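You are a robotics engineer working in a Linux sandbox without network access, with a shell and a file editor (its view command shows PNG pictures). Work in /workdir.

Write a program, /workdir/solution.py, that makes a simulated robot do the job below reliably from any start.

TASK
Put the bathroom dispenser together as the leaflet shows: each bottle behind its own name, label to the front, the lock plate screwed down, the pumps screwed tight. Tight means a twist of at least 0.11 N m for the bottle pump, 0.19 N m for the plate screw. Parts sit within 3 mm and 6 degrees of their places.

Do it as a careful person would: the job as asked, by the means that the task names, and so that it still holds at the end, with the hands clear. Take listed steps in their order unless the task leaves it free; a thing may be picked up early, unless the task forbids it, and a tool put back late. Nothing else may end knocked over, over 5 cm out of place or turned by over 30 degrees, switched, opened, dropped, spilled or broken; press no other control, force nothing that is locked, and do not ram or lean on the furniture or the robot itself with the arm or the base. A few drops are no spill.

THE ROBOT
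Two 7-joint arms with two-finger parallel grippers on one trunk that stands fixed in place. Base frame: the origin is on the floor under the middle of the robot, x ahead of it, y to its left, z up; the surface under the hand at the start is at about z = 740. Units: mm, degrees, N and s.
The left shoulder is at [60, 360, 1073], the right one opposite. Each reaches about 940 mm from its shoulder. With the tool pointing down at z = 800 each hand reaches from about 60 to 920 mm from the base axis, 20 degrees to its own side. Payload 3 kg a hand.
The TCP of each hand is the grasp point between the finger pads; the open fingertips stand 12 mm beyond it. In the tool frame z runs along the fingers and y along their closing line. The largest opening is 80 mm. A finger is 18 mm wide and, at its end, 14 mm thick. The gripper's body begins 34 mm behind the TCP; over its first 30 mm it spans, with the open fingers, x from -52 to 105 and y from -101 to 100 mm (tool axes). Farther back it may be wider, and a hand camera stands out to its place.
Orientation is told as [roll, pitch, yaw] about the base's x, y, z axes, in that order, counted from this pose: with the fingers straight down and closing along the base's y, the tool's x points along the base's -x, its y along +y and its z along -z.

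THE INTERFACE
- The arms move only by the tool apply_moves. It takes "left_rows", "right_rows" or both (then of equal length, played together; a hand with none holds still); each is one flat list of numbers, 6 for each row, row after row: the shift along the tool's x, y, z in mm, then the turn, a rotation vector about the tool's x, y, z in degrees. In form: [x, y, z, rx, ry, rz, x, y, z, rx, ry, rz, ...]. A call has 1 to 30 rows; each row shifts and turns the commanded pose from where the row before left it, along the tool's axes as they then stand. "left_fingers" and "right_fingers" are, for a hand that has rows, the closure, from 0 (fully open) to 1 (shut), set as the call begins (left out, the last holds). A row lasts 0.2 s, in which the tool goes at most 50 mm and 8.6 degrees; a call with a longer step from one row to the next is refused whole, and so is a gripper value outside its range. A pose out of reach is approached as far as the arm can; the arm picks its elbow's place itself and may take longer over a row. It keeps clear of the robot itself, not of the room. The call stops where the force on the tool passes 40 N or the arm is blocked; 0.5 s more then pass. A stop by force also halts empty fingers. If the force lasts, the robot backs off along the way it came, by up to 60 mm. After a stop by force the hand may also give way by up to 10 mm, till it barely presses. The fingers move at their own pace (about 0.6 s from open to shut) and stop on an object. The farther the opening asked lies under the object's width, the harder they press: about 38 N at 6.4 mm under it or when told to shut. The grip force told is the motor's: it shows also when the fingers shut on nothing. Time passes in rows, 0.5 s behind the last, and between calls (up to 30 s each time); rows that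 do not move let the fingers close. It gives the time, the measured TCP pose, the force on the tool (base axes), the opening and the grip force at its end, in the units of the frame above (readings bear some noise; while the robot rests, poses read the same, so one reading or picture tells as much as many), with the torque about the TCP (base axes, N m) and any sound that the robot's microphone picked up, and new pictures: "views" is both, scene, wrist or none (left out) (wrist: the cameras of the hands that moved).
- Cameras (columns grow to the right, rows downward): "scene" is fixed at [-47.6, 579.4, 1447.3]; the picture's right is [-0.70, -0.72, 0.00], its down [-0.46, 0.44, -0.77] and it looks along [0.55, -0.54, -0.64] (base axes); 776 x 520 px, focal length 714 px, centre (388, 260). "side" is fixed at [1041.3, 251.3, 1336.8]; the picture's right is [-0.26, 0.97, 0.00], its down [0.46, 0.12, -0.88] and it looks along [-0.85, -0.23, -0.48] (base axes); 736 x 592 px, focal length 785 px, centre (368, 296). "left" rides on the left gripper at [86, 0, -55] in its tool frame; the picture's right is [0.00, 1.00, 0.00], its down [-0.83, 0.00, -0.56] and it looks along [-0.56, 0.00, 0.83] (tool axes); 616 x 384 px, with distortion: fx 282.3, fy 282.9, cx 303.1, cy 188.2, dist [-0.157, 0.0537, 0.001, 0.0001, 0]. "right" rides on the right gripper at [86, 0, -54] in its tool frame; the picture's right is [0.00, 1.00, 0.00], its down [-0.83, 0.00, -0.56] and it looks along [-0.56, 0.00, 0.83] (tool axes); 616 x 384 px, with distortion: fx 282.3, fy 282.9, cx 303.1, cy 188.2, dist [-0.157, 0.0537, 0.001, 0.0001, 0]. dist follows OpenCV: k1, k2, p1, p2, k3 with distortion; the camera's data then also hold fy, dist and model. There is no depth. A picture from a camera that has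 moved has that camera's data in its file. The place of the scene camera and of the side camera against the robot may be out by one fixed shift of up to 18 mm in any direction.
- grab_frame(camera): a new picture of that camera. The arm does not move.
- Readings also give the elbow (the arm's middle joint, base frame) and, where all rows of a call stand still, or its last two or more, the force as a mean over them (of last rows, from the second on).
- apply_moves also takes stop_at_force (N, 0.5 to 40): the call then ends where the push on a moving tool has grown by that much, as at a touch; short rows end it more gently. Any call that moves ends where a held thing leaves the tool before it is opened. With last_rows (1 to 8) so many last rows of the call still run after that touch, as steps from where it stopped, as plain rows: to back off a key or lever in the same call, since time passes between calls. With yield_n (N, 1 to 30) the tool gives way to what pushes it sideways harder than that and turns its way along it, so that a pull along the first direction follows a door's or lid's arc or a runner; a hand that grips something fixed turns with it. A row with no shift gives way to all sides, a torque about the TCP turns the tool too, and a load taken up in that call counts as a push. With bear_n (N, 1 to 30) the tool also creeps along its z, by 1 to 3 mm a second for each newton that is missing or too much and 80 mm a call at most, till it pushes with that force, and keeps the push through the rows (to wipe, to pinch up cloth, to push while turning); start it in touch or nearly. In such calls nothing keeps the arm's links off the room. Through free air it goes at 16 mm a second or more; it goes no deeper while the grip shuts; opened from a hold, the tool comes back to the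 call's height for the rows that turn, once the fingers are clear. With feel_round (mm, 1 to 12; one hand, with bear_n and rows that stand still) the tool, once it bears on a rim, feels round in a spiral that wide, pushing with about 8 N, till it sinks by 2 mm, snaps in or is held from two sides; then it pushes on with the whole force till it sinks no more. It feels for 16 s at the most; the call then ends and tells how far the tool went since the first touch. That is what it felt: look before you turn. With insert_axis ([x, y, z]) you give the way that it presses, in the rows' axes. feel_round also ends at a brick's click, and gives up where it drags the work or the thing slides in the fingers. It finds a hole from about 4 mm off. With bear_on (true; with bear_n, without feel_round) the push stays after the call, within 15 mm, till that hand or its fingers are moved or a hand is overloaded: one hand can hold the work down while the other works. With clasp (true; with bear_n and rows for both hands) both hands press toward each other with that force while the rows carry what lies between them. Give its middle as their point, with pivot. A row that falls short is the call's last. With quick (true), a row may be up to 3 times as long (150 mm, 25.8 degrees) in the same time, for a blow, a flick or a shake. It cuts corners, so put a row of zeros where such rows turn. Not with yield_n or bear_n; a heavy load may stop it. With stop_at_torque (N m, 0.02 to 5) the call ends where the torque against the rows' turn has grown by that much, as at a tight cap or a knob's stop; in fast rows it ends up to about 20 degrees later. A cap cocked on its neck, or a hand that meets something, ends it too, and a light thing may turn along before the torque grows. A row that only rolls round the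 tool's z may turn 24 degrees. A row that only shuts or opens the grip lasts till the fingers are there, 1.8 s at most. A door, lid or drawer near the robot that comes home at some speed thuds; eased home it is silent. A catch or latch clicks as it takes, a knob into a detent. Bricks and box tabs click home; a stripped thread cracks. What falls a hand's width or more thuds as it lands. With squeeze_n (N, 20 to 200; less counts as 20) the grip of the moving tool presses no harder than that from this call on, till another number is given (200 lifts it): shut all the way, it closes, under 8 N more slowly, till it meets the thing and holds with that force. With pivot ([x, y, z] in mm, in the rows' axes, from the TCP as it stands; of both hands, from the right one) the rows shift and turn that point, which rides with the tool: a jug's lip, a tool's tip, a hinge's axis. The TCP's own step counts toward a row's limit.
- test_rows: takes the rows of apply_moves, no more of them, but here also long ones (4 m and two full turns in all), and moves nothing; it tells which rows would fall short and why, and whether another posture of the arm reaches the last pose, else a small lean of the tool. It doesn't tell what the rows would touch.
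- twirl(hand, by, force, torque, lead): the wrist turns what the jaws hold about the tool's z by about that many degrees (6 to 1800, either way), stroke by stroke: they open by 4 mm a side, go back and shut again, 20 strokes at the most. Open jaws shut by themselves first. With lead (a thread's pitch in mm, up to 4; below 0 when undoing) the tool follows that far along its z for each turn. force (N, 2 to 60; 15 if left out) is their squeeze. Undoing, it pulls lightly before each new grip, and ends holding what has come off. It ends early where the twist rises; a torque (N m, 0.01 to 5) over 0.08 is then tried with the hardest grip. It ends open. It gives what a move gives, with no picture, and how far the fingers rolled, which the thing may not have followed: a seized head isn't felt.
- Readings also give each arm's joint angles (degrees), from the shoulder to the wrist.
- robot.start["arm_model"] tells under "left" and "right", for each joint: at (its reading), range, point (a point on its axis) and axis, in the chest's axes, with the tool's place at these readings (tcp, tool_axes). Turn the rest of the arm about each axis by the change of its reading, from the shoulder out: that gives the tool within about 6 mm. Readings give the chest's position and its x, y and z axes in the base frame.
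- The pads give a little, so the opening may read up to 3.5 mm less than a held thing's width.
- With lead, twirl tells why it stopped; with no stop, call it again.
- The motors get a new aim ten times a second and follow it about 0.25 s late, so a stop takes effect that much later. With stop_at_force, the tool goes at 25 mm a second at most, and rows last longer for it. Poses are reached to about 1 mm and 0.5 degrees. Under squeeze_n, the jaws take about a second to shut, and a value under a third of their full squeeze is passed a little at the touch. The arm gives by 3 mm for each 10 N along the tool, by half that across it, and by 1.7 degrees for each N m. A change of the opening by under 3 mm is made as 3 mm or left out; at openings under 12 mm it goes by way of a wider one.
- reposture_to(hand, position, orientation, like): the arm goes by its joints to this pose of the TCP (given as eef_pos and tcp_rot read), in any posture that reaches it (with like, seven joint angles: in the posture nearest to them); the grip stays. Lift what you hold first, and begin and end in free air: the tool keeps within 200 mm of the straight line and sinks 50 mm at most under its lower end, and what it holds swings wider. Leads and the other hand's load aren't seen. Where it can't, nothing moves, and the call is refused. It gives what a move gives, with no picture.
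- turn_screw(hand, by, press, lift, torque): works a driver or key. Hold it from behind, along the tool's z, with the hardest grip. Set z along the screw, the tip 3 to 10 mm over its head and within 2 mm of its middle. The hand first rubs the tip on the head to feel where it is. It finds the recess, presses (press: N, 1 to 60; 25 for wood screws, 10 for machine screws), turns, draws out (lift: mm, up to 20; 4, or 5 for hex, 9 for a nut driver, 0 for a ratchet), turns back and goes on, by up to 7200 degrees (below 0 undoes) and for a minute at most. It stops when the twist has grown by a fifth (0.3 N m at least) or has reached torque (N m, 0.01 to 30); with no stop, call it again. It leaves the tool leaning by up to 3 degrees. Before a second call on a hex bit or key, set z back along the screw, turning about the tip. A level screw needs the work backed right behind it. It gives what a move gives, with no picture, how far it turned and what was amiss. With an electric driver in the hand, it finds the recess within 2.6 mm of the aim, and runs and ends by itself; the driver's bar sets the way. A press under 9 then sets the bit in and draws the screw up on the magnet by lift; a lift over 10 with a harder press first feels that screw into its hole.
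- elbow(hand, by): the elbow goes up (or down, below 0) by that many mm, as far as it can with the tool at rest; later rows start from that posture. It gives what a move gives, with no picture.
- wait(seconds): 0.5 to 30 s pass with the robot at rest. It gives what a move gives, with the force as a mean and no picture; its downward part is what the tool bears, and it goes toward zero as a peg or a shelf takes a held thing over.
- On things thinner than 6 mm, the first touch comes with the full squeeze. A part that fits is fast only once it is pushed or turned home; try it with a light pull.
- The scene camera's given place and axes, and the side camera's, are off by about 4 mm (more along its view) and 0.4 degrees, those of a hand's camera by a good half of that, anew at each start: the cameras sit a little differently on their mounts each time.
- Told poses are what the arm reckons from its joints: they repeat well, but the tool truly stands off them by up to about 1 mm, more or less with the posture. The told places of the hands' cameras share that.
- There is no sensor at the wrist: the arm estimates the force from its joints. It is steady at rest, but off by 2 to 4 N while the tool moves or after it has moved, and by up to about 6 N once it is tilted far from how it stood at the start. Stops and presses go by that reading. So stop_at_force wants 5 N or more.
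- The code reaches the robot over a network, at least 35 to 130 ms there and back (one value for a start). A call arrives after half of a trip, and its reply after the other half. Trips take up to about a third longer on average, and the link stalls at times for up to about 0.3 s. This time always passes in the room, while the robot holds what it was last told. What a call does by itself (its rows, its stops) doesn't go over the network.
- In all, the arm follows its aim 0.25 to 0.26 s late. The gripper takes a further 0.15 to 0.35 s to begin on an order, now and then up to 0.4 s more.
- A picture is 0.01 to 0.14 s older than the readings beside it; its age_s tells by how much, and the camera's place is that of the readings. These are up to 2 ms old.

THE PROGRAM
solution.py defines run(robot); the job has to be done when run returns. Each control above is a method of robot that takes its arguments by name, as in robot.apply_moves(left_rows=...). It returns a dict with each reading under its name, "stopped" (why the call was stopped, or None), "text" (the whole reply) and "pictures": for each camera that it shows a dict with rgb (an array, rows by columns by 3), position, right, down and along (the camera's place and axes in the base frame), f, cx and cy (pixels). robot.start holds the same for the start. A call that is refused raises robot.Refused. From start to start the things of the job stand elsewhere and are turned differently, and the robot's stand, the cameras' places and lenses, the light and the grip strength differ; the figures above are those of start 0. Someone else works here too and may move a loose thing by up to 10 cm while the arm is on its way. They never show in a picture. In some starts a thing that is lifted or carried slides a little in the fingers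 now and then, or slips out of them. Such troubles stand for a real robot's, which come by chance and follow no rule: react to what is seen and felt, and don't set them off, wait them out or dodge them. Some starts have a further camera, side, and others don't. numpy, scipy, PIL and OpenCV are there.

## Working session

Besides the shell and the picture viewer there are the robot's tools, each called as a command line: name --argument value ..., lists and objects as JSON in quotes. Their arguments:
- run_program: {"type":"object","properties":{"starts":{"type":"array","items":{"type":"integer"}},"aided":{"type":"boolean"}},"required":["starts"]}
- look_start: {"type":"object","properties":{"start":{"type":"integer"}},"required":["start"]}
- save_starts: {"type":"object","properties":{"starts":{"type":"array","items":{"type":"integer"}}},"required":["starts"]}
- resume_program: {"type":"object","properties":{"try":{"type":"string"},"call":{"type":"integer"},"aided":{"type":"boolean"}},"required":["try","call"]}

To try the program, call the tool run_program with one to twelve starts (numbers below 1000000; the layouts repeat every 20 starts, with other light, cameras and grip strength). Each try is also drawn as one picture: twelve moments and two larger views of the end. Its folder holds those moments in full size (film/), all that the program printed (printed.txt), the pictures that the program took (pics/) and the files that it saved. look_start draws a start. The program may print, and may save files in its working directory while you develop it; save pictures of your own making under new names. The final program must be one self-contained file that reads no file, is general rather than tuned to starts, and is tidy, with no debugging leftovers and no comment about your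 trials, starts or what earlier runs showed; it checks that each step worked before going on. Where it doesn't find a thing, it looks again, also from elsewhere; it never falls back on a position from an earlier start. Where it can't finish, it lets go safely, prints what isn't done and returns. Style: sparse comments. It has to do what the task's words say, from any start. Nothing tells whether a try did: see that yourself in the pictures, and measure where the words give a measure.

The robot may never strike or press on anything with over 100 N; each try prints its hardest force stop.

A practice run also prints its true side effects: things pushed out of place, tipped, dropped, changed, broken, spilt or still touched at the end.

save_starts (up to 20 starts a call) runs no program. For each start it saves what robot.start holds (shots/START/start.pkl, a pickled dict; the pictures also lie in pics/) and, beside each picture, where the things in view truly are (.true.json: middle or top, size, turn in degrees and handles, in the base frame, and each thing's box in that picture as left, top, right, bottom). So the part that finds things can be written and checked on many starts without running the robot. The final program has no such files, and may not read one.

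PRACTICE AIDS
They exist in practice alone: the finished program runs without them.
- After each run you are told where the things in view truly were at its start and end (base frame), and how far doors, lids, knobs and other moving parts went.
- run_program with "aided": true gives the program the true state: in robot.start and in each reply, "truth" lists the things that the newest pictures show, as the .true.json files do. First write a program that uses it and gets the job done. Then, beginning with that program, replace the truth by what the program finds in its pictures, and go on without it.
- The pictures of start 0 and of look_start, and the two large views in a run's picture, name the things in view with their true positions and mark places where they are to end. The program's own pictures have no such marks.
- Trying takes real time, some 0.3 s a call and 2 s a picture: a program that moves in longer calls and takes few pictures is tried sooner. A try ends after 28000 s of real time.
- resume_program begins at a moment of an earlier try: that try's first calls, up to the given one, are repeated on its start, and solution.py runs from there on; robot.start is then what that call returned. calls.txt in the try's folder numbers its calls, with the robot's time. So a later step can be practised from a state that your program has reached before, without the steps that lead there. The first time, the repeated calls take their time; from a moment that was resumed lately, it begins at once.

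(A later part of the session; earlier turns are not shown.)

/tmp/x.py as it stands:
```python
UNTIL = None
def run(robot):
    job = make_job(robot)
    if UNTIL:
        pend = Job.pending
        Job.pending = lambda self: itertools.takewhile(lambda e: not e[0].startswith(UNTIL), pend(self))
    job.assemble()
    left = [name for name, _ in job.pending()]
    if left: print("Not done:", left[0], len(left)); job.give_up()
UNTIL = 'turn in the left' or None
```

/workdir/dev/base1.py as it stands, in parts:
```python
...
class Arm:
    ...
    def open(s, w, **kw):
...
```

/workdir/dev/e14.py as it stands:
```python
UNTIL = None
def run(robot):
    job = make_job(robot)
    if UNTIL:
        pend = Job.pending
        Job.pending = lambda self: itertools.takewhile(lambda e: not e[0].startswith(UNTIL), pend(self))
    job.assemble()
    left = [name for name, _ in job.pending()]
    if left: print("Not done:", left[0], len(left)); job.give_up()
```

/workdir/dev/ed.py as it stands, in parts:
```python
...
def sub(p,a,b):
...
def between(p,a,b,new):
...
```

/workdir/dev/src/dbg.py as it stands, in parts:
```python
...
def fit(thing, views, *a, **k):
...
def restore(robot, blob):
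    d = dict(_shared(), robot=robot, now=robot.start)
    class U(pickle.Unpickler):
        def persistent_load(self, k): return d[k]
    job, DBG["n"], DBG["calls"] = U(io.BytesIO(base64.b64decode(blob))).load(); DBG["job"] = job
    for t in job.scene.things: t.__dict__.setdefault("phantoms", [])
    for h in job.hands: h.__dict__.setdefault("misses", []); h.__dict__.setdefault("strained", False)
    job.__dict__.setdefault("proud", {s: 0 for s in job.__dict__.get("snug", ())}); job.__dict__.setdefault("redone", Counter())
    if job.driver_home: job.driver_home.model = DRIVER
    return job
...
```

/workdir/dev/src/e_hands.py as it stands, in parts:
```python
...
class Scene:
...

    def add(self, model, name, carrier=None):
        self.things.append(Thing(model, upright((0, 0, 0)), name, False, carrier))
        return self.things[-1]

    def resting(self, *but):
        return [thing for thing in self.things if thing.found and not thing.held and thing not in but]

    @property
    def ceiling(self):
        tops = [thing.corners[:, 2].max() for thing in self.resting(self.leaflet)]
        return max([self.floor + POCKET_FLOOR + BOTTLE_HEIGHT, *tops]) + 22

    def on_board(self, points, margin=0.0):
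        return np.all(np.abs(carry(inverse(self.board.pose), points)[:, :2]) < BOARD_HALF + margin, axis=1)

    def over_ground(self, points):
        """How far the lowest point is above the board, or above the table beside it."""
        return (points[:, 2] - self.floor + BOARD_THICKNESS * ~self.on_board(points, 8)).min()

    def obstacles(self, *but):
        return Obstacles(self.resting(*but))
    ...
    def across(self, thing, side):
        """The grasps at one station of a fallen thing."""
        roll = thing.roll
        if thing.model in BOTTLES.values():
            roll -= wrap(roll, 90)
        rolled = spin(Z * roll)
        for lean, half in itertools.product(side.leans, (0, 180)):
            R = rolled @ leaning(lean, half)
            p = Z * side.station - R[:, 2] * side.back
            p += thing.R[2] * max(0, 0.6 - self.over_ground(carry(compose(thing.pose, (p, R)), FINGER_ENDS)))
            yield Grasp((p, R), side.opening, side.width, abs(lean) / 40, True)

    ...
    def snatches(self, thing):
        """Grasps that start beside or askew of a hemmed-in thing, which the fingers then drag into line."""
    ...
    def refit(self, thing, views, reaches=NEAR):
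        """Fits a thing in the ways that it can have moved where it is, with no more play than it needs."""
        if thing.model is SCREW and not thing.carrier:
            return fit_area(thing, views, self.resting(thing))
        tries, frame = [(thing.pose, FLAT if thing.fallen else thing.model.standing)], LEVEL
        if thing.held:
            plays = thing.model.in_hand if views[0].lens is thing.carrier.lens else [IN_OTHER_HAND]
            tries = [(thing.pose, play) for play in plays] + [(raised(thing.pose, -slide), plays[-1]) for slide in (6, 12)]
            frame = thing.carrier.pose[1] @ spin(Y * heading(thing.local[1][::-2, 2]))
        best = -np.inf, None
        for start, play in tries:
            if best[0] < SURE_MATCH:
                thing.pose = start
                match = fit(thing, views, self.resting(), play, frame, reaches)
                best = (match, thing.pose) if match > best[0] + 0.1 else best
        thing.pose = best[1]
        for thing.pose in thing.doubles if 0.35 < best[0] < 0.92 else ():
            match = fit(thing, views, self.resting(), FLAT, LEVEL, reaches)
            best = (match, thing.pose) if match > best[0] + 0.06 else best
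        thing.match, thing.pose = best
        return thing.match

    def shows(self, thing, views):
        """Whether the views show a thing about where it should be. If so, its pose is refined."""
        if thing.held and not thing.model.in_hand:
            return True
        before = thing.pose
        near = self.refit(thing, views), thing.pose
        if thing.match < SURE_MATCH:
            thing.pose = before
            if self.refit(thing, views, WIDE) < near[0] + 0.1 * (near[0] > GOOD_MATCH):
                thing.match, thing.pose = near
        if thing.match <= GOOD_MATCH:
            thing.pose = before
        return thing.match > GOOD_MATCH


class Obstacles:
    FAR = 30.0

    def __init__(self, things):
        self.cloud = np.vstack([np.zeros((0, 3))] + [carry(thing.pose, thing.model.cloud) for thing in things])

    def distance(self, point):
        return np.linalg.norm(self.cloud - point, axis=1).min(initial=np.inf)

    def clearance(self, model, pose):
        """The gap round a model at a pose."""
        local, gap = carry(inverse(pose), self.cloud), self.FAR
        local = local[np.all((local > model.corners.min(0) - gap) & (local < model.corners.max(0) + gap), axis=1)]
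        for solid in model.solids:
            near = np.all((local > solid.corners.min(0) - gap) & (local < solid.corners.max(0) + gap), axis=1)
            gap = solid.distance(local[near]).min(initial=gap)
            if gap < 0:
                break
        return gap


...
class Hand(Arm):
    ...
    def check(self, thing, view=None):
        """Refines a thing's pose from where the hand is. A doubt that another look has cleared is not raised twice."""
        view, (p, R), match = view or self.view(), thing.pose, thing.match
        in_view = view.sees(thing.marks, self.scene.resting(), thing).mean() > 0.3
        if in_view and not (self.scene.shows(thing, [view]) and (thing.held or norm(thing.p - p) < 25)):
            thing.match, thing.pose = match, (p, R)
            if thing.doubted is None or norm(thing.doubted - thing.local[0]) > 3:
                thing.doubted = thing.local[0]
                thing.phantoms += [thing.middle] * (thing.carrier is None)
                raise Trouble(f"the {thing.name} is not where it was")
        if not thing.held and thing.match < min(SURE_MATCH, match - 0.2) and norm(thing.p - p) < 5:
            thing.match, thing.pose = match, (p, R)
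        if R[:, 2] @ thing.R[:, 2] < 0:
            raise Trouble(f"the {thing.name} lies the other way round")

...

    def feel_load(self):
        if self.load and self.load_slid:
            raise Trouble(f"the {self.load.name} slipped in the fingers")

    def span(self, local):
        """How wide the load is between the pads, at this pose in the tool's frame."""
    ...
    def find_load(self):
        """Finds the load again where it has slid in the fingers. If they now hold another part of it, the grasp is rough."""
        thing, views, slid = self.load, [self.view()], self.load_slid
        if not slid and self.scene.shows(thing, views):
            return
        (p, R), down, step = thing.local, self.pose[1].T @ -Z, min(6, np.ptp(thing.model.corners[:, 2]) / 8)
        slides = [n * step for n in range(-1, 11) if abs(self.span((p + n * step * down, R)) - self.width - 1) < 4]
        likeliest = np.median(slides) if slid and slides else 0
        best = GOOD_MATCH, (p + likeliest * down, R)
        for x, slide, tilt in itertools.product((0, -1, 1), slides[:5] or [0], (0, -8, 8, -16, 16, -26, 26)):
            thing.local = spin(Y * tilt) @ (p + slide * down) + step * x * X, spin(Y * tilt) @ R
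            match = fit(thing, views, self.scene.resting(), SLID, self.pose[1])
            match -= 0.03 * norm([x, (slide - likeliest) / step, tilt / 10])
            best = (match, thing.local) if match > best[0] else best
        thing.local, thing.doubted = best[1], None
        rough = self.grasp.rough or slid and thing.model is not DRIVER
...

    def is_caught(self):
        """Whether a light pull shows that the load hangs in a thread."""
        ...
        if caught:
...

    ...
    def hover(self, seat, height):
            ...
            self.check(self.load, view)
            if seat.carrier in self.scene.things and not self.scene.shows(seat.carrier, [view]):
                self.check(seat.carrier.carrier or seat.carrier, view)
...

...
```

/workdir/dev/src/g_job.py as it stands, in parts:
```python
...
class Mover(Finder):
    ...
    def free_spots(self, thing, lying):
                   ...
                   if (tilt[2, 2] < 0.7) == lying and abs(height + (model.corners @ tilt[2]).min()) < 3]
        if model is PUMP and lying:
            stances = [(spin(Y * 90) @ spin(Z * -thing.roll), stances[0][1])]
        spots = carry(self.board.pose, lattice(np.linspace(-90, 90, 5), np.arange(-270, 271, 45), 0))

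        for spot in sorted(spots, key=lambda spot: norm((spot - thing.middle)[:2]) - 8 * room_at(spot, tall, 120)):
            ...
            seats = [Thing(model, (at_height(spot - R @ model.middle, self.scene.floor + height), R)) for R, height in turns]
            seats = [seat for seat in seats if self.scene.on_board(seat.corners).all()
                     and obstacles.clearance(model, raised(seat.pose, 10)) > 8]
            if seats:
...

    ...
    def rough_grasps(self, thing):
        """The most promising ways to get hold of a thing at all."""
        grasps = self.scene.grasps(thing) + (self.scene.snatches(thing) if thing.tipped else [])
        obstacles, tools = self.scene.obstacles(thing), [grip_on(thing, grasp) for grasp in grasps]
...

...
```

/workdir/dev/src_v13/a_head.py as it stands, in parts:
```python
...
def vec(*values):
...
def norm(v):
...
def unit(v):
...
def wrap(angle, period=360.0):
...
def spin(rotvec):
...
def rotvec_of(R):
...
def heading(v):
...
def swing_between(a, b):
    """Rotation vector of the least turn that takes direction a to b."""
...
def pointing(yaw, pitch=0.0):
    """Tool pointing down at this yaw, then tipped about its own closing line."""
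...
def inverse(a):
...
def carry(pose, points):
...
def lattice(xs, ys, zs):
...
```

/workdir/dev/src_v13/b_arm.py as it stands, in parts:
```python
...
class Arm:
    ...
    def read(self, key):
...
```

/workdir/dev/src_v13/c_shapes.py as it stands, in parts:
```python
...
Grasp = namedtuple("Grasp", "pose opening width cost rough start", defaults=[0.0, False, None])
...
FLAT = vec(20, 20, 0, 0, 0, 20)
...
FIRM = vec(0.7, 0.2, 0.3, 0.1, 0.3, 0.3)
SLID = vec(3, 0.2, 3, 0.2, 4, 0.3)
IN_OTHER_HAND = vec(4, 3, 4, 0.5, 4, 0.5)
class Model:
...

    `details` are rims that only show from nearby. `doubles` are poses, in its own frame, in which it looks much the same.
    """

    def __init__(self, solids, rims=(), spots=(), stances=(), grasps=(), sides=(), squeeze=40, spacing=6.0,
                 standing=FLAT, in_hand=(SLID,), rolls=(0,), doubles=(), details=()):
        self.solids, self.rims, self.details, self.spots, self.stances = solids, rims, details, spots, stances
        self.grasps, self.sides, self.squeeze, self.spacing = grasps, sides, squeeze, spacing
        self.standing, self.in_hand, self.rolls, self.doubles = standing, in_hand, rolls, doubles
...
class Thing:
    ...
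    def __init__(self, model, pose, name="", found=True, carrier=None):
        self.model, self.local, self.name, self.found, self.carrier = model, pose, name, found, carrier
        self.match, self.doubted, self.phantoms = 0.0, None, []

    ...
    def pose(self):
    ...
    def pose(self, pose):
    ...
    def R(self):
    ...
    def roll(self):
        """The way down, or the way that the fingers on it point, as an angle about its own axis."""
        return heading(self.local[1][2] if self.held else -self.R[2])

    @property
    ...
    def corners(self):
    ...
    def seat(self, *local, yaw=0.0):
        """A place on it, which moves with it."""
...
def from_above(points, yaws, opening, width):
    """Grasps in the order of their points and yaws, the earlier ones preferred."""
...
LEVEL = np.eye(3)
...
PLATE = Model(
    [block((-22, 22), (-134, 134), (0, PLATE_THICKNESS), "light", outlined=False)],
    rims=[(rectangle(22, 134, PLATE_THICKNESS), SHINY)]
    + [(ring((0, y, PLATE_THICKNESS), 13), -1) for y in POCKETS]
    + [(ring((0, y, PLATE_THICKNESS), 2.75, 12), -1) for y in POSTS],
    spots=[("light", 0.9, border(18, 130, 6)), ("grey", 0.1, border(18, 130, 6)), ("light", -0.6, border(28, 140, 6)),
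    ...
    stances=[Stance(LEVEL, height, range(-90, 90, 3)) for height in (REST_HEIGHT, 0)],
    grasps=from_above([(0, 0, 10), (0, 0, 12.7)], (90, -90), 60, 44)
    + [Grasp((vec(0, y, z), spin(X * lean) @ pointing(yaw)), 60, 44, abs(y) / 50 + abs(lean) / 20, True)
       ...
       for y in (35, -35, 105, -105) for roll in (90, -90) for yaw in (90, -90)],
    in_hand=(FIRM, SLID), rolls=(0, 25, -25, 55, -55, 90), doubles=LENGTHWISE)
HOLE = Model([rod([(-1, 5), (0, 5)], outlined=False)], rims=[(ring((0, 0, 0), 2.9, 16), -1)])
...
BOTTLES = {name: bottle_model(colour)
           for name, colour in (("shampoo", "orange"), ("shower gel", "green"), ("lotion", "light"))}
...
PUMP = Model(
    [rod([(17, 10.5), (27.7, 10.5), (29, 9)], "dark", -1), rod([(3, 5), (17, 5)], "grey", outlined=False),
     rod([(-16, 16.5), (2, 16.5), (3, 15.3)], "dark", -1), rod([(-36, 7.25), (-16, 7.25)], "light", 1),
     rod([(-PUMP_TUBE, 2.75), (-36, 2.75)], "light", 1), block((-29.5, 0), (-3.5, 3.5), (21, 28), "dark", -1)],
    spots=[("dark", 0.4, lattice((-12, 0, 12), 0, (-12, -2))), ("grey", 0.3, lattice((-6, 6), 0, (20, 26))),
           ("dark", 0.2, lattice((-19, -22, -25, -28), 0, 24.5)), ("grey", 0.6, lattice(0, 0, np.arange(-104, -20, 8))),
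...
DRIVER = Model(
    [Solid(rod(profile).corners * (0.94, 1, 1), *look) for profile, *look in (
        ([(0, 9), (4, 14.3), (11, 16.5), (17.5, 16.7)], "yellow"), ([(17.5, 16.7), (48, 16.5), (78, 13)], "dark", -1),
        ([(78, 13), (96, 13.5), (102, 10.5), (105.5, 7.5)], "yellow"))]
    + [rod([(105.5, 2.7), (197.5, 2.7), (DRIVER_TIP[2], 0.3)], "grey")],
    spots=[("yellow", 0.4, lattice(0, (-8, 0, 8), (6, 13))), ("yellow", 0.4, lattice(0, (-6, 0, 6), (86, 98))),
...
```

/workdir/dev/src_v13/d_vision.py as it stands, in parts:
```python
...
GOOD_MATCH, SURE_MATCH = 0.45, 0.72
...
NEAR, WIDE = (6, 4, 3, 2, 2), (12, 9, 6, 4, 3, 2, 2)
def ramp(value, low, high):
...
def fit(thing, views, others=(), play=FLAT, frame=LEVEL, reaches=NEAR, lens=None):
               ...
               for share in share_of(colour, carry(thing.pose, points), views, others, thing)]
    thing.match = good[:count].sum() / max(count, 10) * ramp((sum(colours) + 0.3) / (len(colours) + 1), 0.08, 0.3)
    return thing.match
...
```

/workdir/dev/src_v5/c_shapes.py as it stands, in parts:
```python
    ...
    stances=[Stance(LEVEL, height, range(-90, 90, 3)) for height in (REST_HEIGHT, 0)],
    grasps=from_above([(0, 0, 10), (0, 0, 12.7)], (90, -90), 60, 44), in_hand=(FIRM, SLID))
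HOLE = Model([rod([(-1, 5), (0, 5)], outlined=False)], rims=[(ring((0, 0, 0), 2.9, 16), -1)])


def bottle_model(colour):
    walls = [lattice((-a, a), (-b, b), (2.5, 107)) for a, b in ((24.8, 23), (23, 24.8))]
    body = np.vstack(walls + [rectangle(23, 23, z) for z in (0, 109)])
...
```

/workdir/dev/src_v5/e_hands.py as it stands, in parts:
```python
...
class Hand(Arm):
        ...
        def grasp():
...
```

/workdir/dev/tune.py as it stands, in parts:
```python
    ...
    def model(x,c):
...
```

```bash
cd /workdir; cat > /tmp/e.py <<'EOF'
exec(open('/workdir/dev/ed.py').read())
# roll, makeshifts
sub('c_shapes.py', "        return heading(self.local[1][2] if self.held else -self.R[2])\n",
 "        roll = heading(self.local[1][2] if self.held else -self.R[2])\n        return roll - wrap(roll, 90) * (self.model in BOTTLES.values())\n")
sub('e_hands.py', """        roll = thing.roll
        if thing.model in BOTTLES.values():
            roll -= wrap(roll, 90)
        rolled = spin(Z * roll)
""", """        rolled = spin(Z * thing.roll)
""")
sub('c_shapes.py', "rolls=(0,), doubles=(), details=()):", "rolls=(0,), doubles=(), details=(), makeshifts=()):")
sub('c_shapes.py', "self.grasps, self.sides, self.squeeze, self.spacing = grasps, sides, squeeze, spacing",
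    "self.grasps, self.makeshifts, self.sides, self.squeeze, self.spacing = grasps, makeshifts, sides, squeeze, spacing")
sub('c_shapes.py', "in which it looks much the same.\n", "in which it looks much the same.\n    `makeshifts` are grasps that only serve to move it to a better place.\n")
between('c_shapes.py', "    grasps=from_above([(0, 0, 10), (0, 0, 12.7)]", "    in_hand=(FIRM, SLID), rolls=(0, 25", '''    grasps=from_above([(0, 0, 10), (0, 0, 12.7)], (90, -90), 60, 44),
    makeshifts=[Grasp((vec(0, y, z), spin(X * lean) @ pointing(yaw)), 56, 44, abs(y) / 50 + abs(lean) / 20, True)
                for y in range(-126, 127, 9) for z, lean in ((8, 0), (12.7, 0), (8, 35), (8, -35)) for yaw in (90, -90)]
    + [Grasp((vec(-19 * np.sign(roll), y, 2.5), spin(Y * -roll) @ pointing(yaw)), 24, 5, 2 + abs(y) / 50, True)
       for y in (35, -35, 105, -105) for roll in (90, -90) for yaw in (90, -90)],
''')
sub('g_job.py', "(self.scene.snatches(thing) if thing.tipped else [])", "list(self.scene.snatches(thing) if thing.tipped else thing.model.makeshifts)")
sub('g_job.py', """        if model is PUMP and lying:
            stances = [(spin(Y * 90) @ spin(Z * -thing.roll), stances[0][1])]
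        spots = carry(self.board.pose, lattice(np.linspace(-90, 90, 5), np.arange(-270, 271, 45), 0))
""", """        if lying:
            stances = [(spin(swing_between(Z, tilt[:, 2])) @ spin(Z * -thing.roll), height) for tilt, height in stances[:1]]
        spots = carry(self.board.pose, lattice(np.linspace(-90, 90, 5), np.arange(-270, 271, 30 if model is PLATE else 45), 0))
""")
sub('g_job.py', "if self.scene.on_board(seat.corners).all()\n", "if self.scene.on_board(seat.corners, 40 * (model is PLATE)).all()\n")
# doubles need more evidence
sub('d_vision.py', "    thing.match = good[:count].sum() / max(count, 10) * ramp(", "    thing.support = good[:count].sum()\n    thing.match = thing.support / max(count, 10) * ramp(")
sub('c_shapes.py', "self.match, self.doubted, self.phantoms = 0.0, None, []", "self.match, self.support, self.doubted, self.phantoms = 0.0, 0.0, None, []")
between('e_hands.py', "        tries, frame = [(thing.pose, FLAT if thing.fallen", "class Obstacles:", '''        tries, frame = [(thing.pose, FLAT if thing.fallen else thing.model.standing)], LEVEL
        if thing.held:
            hand = thing.carrier
            plays = thing.model.in_hand if views[0].lens is hand.lens else [IN_OTHER_HAND]
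            slid = [(thing.p + slide * hand.pose[1] @ hand.slideway, thing.R) for slide in (6, 12)]
            tries = [(thing.pose, play) for play in plays] + [(pose, plays[-1]) for pose in slid]
            frame = hand.pose[1] @ spin(Y * heading(thing.local[1][::-2, 2]))
        best = -np.inf, None, 0
        for start, play in tries:
            if best[0] < SURE_MATCH:
                thing.pose = start
                if fit(thing, views, self.resting(), play, frame, reaches) > best[0] + 0.1:
                    best = thing.match, thing.pose, thing.support
        thing.pose = best[1]
        for thing.pose in thing.doubles if 0.35 < best[0] < 0.92 else ():
            if fit(thing, views, self.resting(), FLAT, LEVEL, reaches) > best[0] + 0.06 and thing.support > best[2]:
                best = thing.match, thing.pose, thing.support
        thing.match, thing.pose, thing.support = best
        return thing.match

    def shows(self, thing, views, within=np.inf):
        """Whether the views show a thing about where it should be. If so, its pose is refined."""
        if thing.held and not thing.model.in_hand:
            return True
        before = thing.pose
        near = self.refit(thing, views), thing.pose
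        if thing.match < SURE_MATCH:
            thing.pose = before
            if self.refit(thing, views, WIDE) < near[0] + 0.1 * (near[0] > GOOD_MATCH):
                thing.match, thing.pose = near
        if thing.match > GOOD_MATCH and (thing.held or norm(thing.p - before[0]) < within):
            return True
        thing.pose = before
        return False


''')
sub('e_hands.py', "if in_view and not (self.scene.shows(thing, [view]) and (thing.held or norm(thing.p - p) < 25)):\n            thing.match, thing.pose = match, (p, R)\n",
 "if in_view and not self.scene.shows(thing, [view], 25):\n            thing.match = match\n")
sub('e_hands.py', "not self.scene.shows(seat.carrier, [view]):", "not self.scene.shows(seat.carrier, [view], 25):")
sub('e_hands.py', '''    def feel_load(self):''', '''    @property
    def slideway(self):
        """The way in which a load slides between the pads, in the tool's frame."""
        return unit(-self.pose[1][2] * (1, 0, 1) + 0.01 * Z)

    def feel_load(self):''')
between('e_hands.py', "        (p, R), down, step = thing.local, self.pose[1].T @ -Z", "    def is_caught(self):", '''        (p, R), down, step = thing.local, self.slideway, min(6, np.ptp(thing.model.corners[:, 2]) / 8)
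        slides = [n * step for n in range(-1, 11) if abs(self.span((p + n * step * down, R)) - self.width - 1) < 4]
        likeliest = np.median(slides) if slid and slides else 0
        best = GOOD_MATCH, (p + likeliest * down, R)
        for guesses in (itertools.product((0, -1, 1), slides[:5] or [0], (0, -8, 8, -16, 16, -26, 26)),
                        itertools.product([0], step * np.arange(6), range(-120, 121, 8))):
            for x, slide, tilt in guesses if best[0] < 0.6 else ():
                thing.local = spin(Y * tilt) @ (p + slide * down) + step * x * X, spin(Y * tilt) @ R
                match = fit(thing, views, self.scene.resting(), SLID, self.pose[1])
                match -= min(0.12, 0.03 * norm([x, (slide - likeliest) / step, tilt / 10]))
                best = (match, thing.local) if match > best[0] else best
        thing.local, thing.doubted = best[1], None
        rough = self.grasp.rough or slid and thing.model is not DRIVER or norm(rotvec_of(R.T @ thing.local[1])) > 30
        self.grasp = self.grasp._replace(pose=inverse(thing.local), width=self.width, rough=rough)

''')
sub('dbg.py', 't.__dict__.setdefault("phantoms", [])', 't.__dict__.setdefault("phantoms", []); t.__dict__.setdefault("support", 0)')
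EOF
python /tmp/e.py; dev/mk.sh dev/src/dbg.py dev/e14.py; sed -n 1,27p dev/lab.py | cut -c1-220; ls runs/056_start94/state* runs/056_start99/state5* | tr '\n' ' '
```

```text
2866 solution.py
# offline bench: loads the sources and the views and fits that a dev run saved
import os; os.environ['OMP_NUM_THREADS']='1'; os.environ['OPENBLAS_NUM_THREADS']='1'
import glob, pickle, sys, time
import numpy as np
np.set_printoptions(suppress=True, precision=2, linewidth=220)
SRC = sorted(glob.glob('/workdir/dev/src/[a-z]_*.py'))
exec(compile(''.join(open(f).read() for f in SRC), 'src', 'exec'), globals())
def model_of(name):
    if name.endswith(' bottle'): return BOTTLES[name[:-7]]
    return {'board': BOARD, 'stands': FIXTURES, 'leaflet': LEAFLET, 'holder': HOLDER, 'lock plate': PLATE, 'screwdriver': DRIVER, 'screw': SCREW, 'pump': PUMP, 'post': POST_TOP, 'neck': MOUTH, 'screw hole': HOLE}[name]
def rundir(r): return sorted(glob.glob(f'/workdir/runs/{r}*'))[-1] if '_' in str(r) else sorted(glob.glob(f'/workdir/runs/*_start{r}'))[-1]
def fits(run):
    out = []
    with open(rundir(run) + '/fits.pkl', 'rb') as f:
        while True:
            try: out.append(pickle.load(f))
            except EOFError: return out
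def load(run, n, error=None, subject=None):
    d = pickle.load(open(f'{rundir(run)}/v{n:03d}.pkl', 'rb')); pic = dict(d['pic'], rgb=cv2.imread(f'{rundir(run)}/v{n:03d}.png')[:, :, ::-1].copy())
    lens = Lens(pic, d['tool']); lens.mount, lens.wood, lens.error = d['mount'], d['wood'], d['error'] if error is None else error
    moving = {Thing(gripper(round(d['other'][1])), d['other'][0]): d['other'][0]}
    for name, pose in d['loads']: moving[subject if subject is not None and subject.name == name else Thing(model_of(name), pose, name)] = pose
    v = View(pic, lens, d['tool'], d['width'], moving); v.raw, v.n, v.truth = pic['rgb'], n, d['truth']
    return v
def replay(run, f, when='after'):
    t = Thing(model_of(f['name']), f[when], f['name'])
    return t, [load(run, n, f['error'], t if f['held'] else None) for n in f['views']], [Thing(model_of(n), p, n) for n, p in f['others']]
runs/056_start94/state000.pkl runs/056_start94/state038.pkl runs/056_start94/state087.pkl runs/056_start94/state107.pkl runs/056_start94/state140.pkl runs/056_start94/state160.pkl runs/056_start94/state180.pkl runs/056_start94/state213.pkl runs/056_start94/state233.pkl runs/056_start94/state253.pkl runs/056_start94/state300.pkl runs/056_start94/state320.pkl runs/056_start94/state340.pkl runs/056_start94/state374.pkl runs/056_start94/state394.pkl runs/056_start99/state541.pkl runs/056_start99/state565.pkl runs/056_start99/state577.pkl runs/056_start99/state593.pkl 
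```

```bash
cd /workdir; cat dev/mk.sh dev/ru.sh dev/res.sh; wc -l dev/src/*.py
```

```text
#!/bin/bash
# builds solution.py: sources, then the given extra files
cd /workdir; cat dev/src/[a-z]_*.py "$@" > solution.py; python3 -m py_compile solution.py && wc -l solution.py
#!/bin/bash
# ru.sh RUN CALL "until" [python line]
cd /workdir; (cat dev/e14.py; echo "UNTIL = '$3' or None"; echo "$4") > /tmp/x.py; dev/res.sh $1 $2 /tmp/x.py
#!/bin/bash
# res.sh RUN CALL [extra.py]: builds solution.py to resume from a checkpoint
cd /workdir; echo "STATE = '$(base64 -w0 runs/$1/state$(printf %03d $2).pkl)'" > /tmp/state.py; dev/mk.sh dev/src/dbg.py /tmp/state.py ${3:-dev/e14.py}
   108 dev/src/a_head.py
   230 dev/src/b_arm.py
   358 dev/src/c_shapes.py
   372 dev/src/d_vision.py
   184 dev/src/dbg.py
   590 dev/src/e_hands.py
   246 dev/src/f_finder.py
   760 dev/src/g_job.py
     9 dev/src/h_run.py
  2857 total
```

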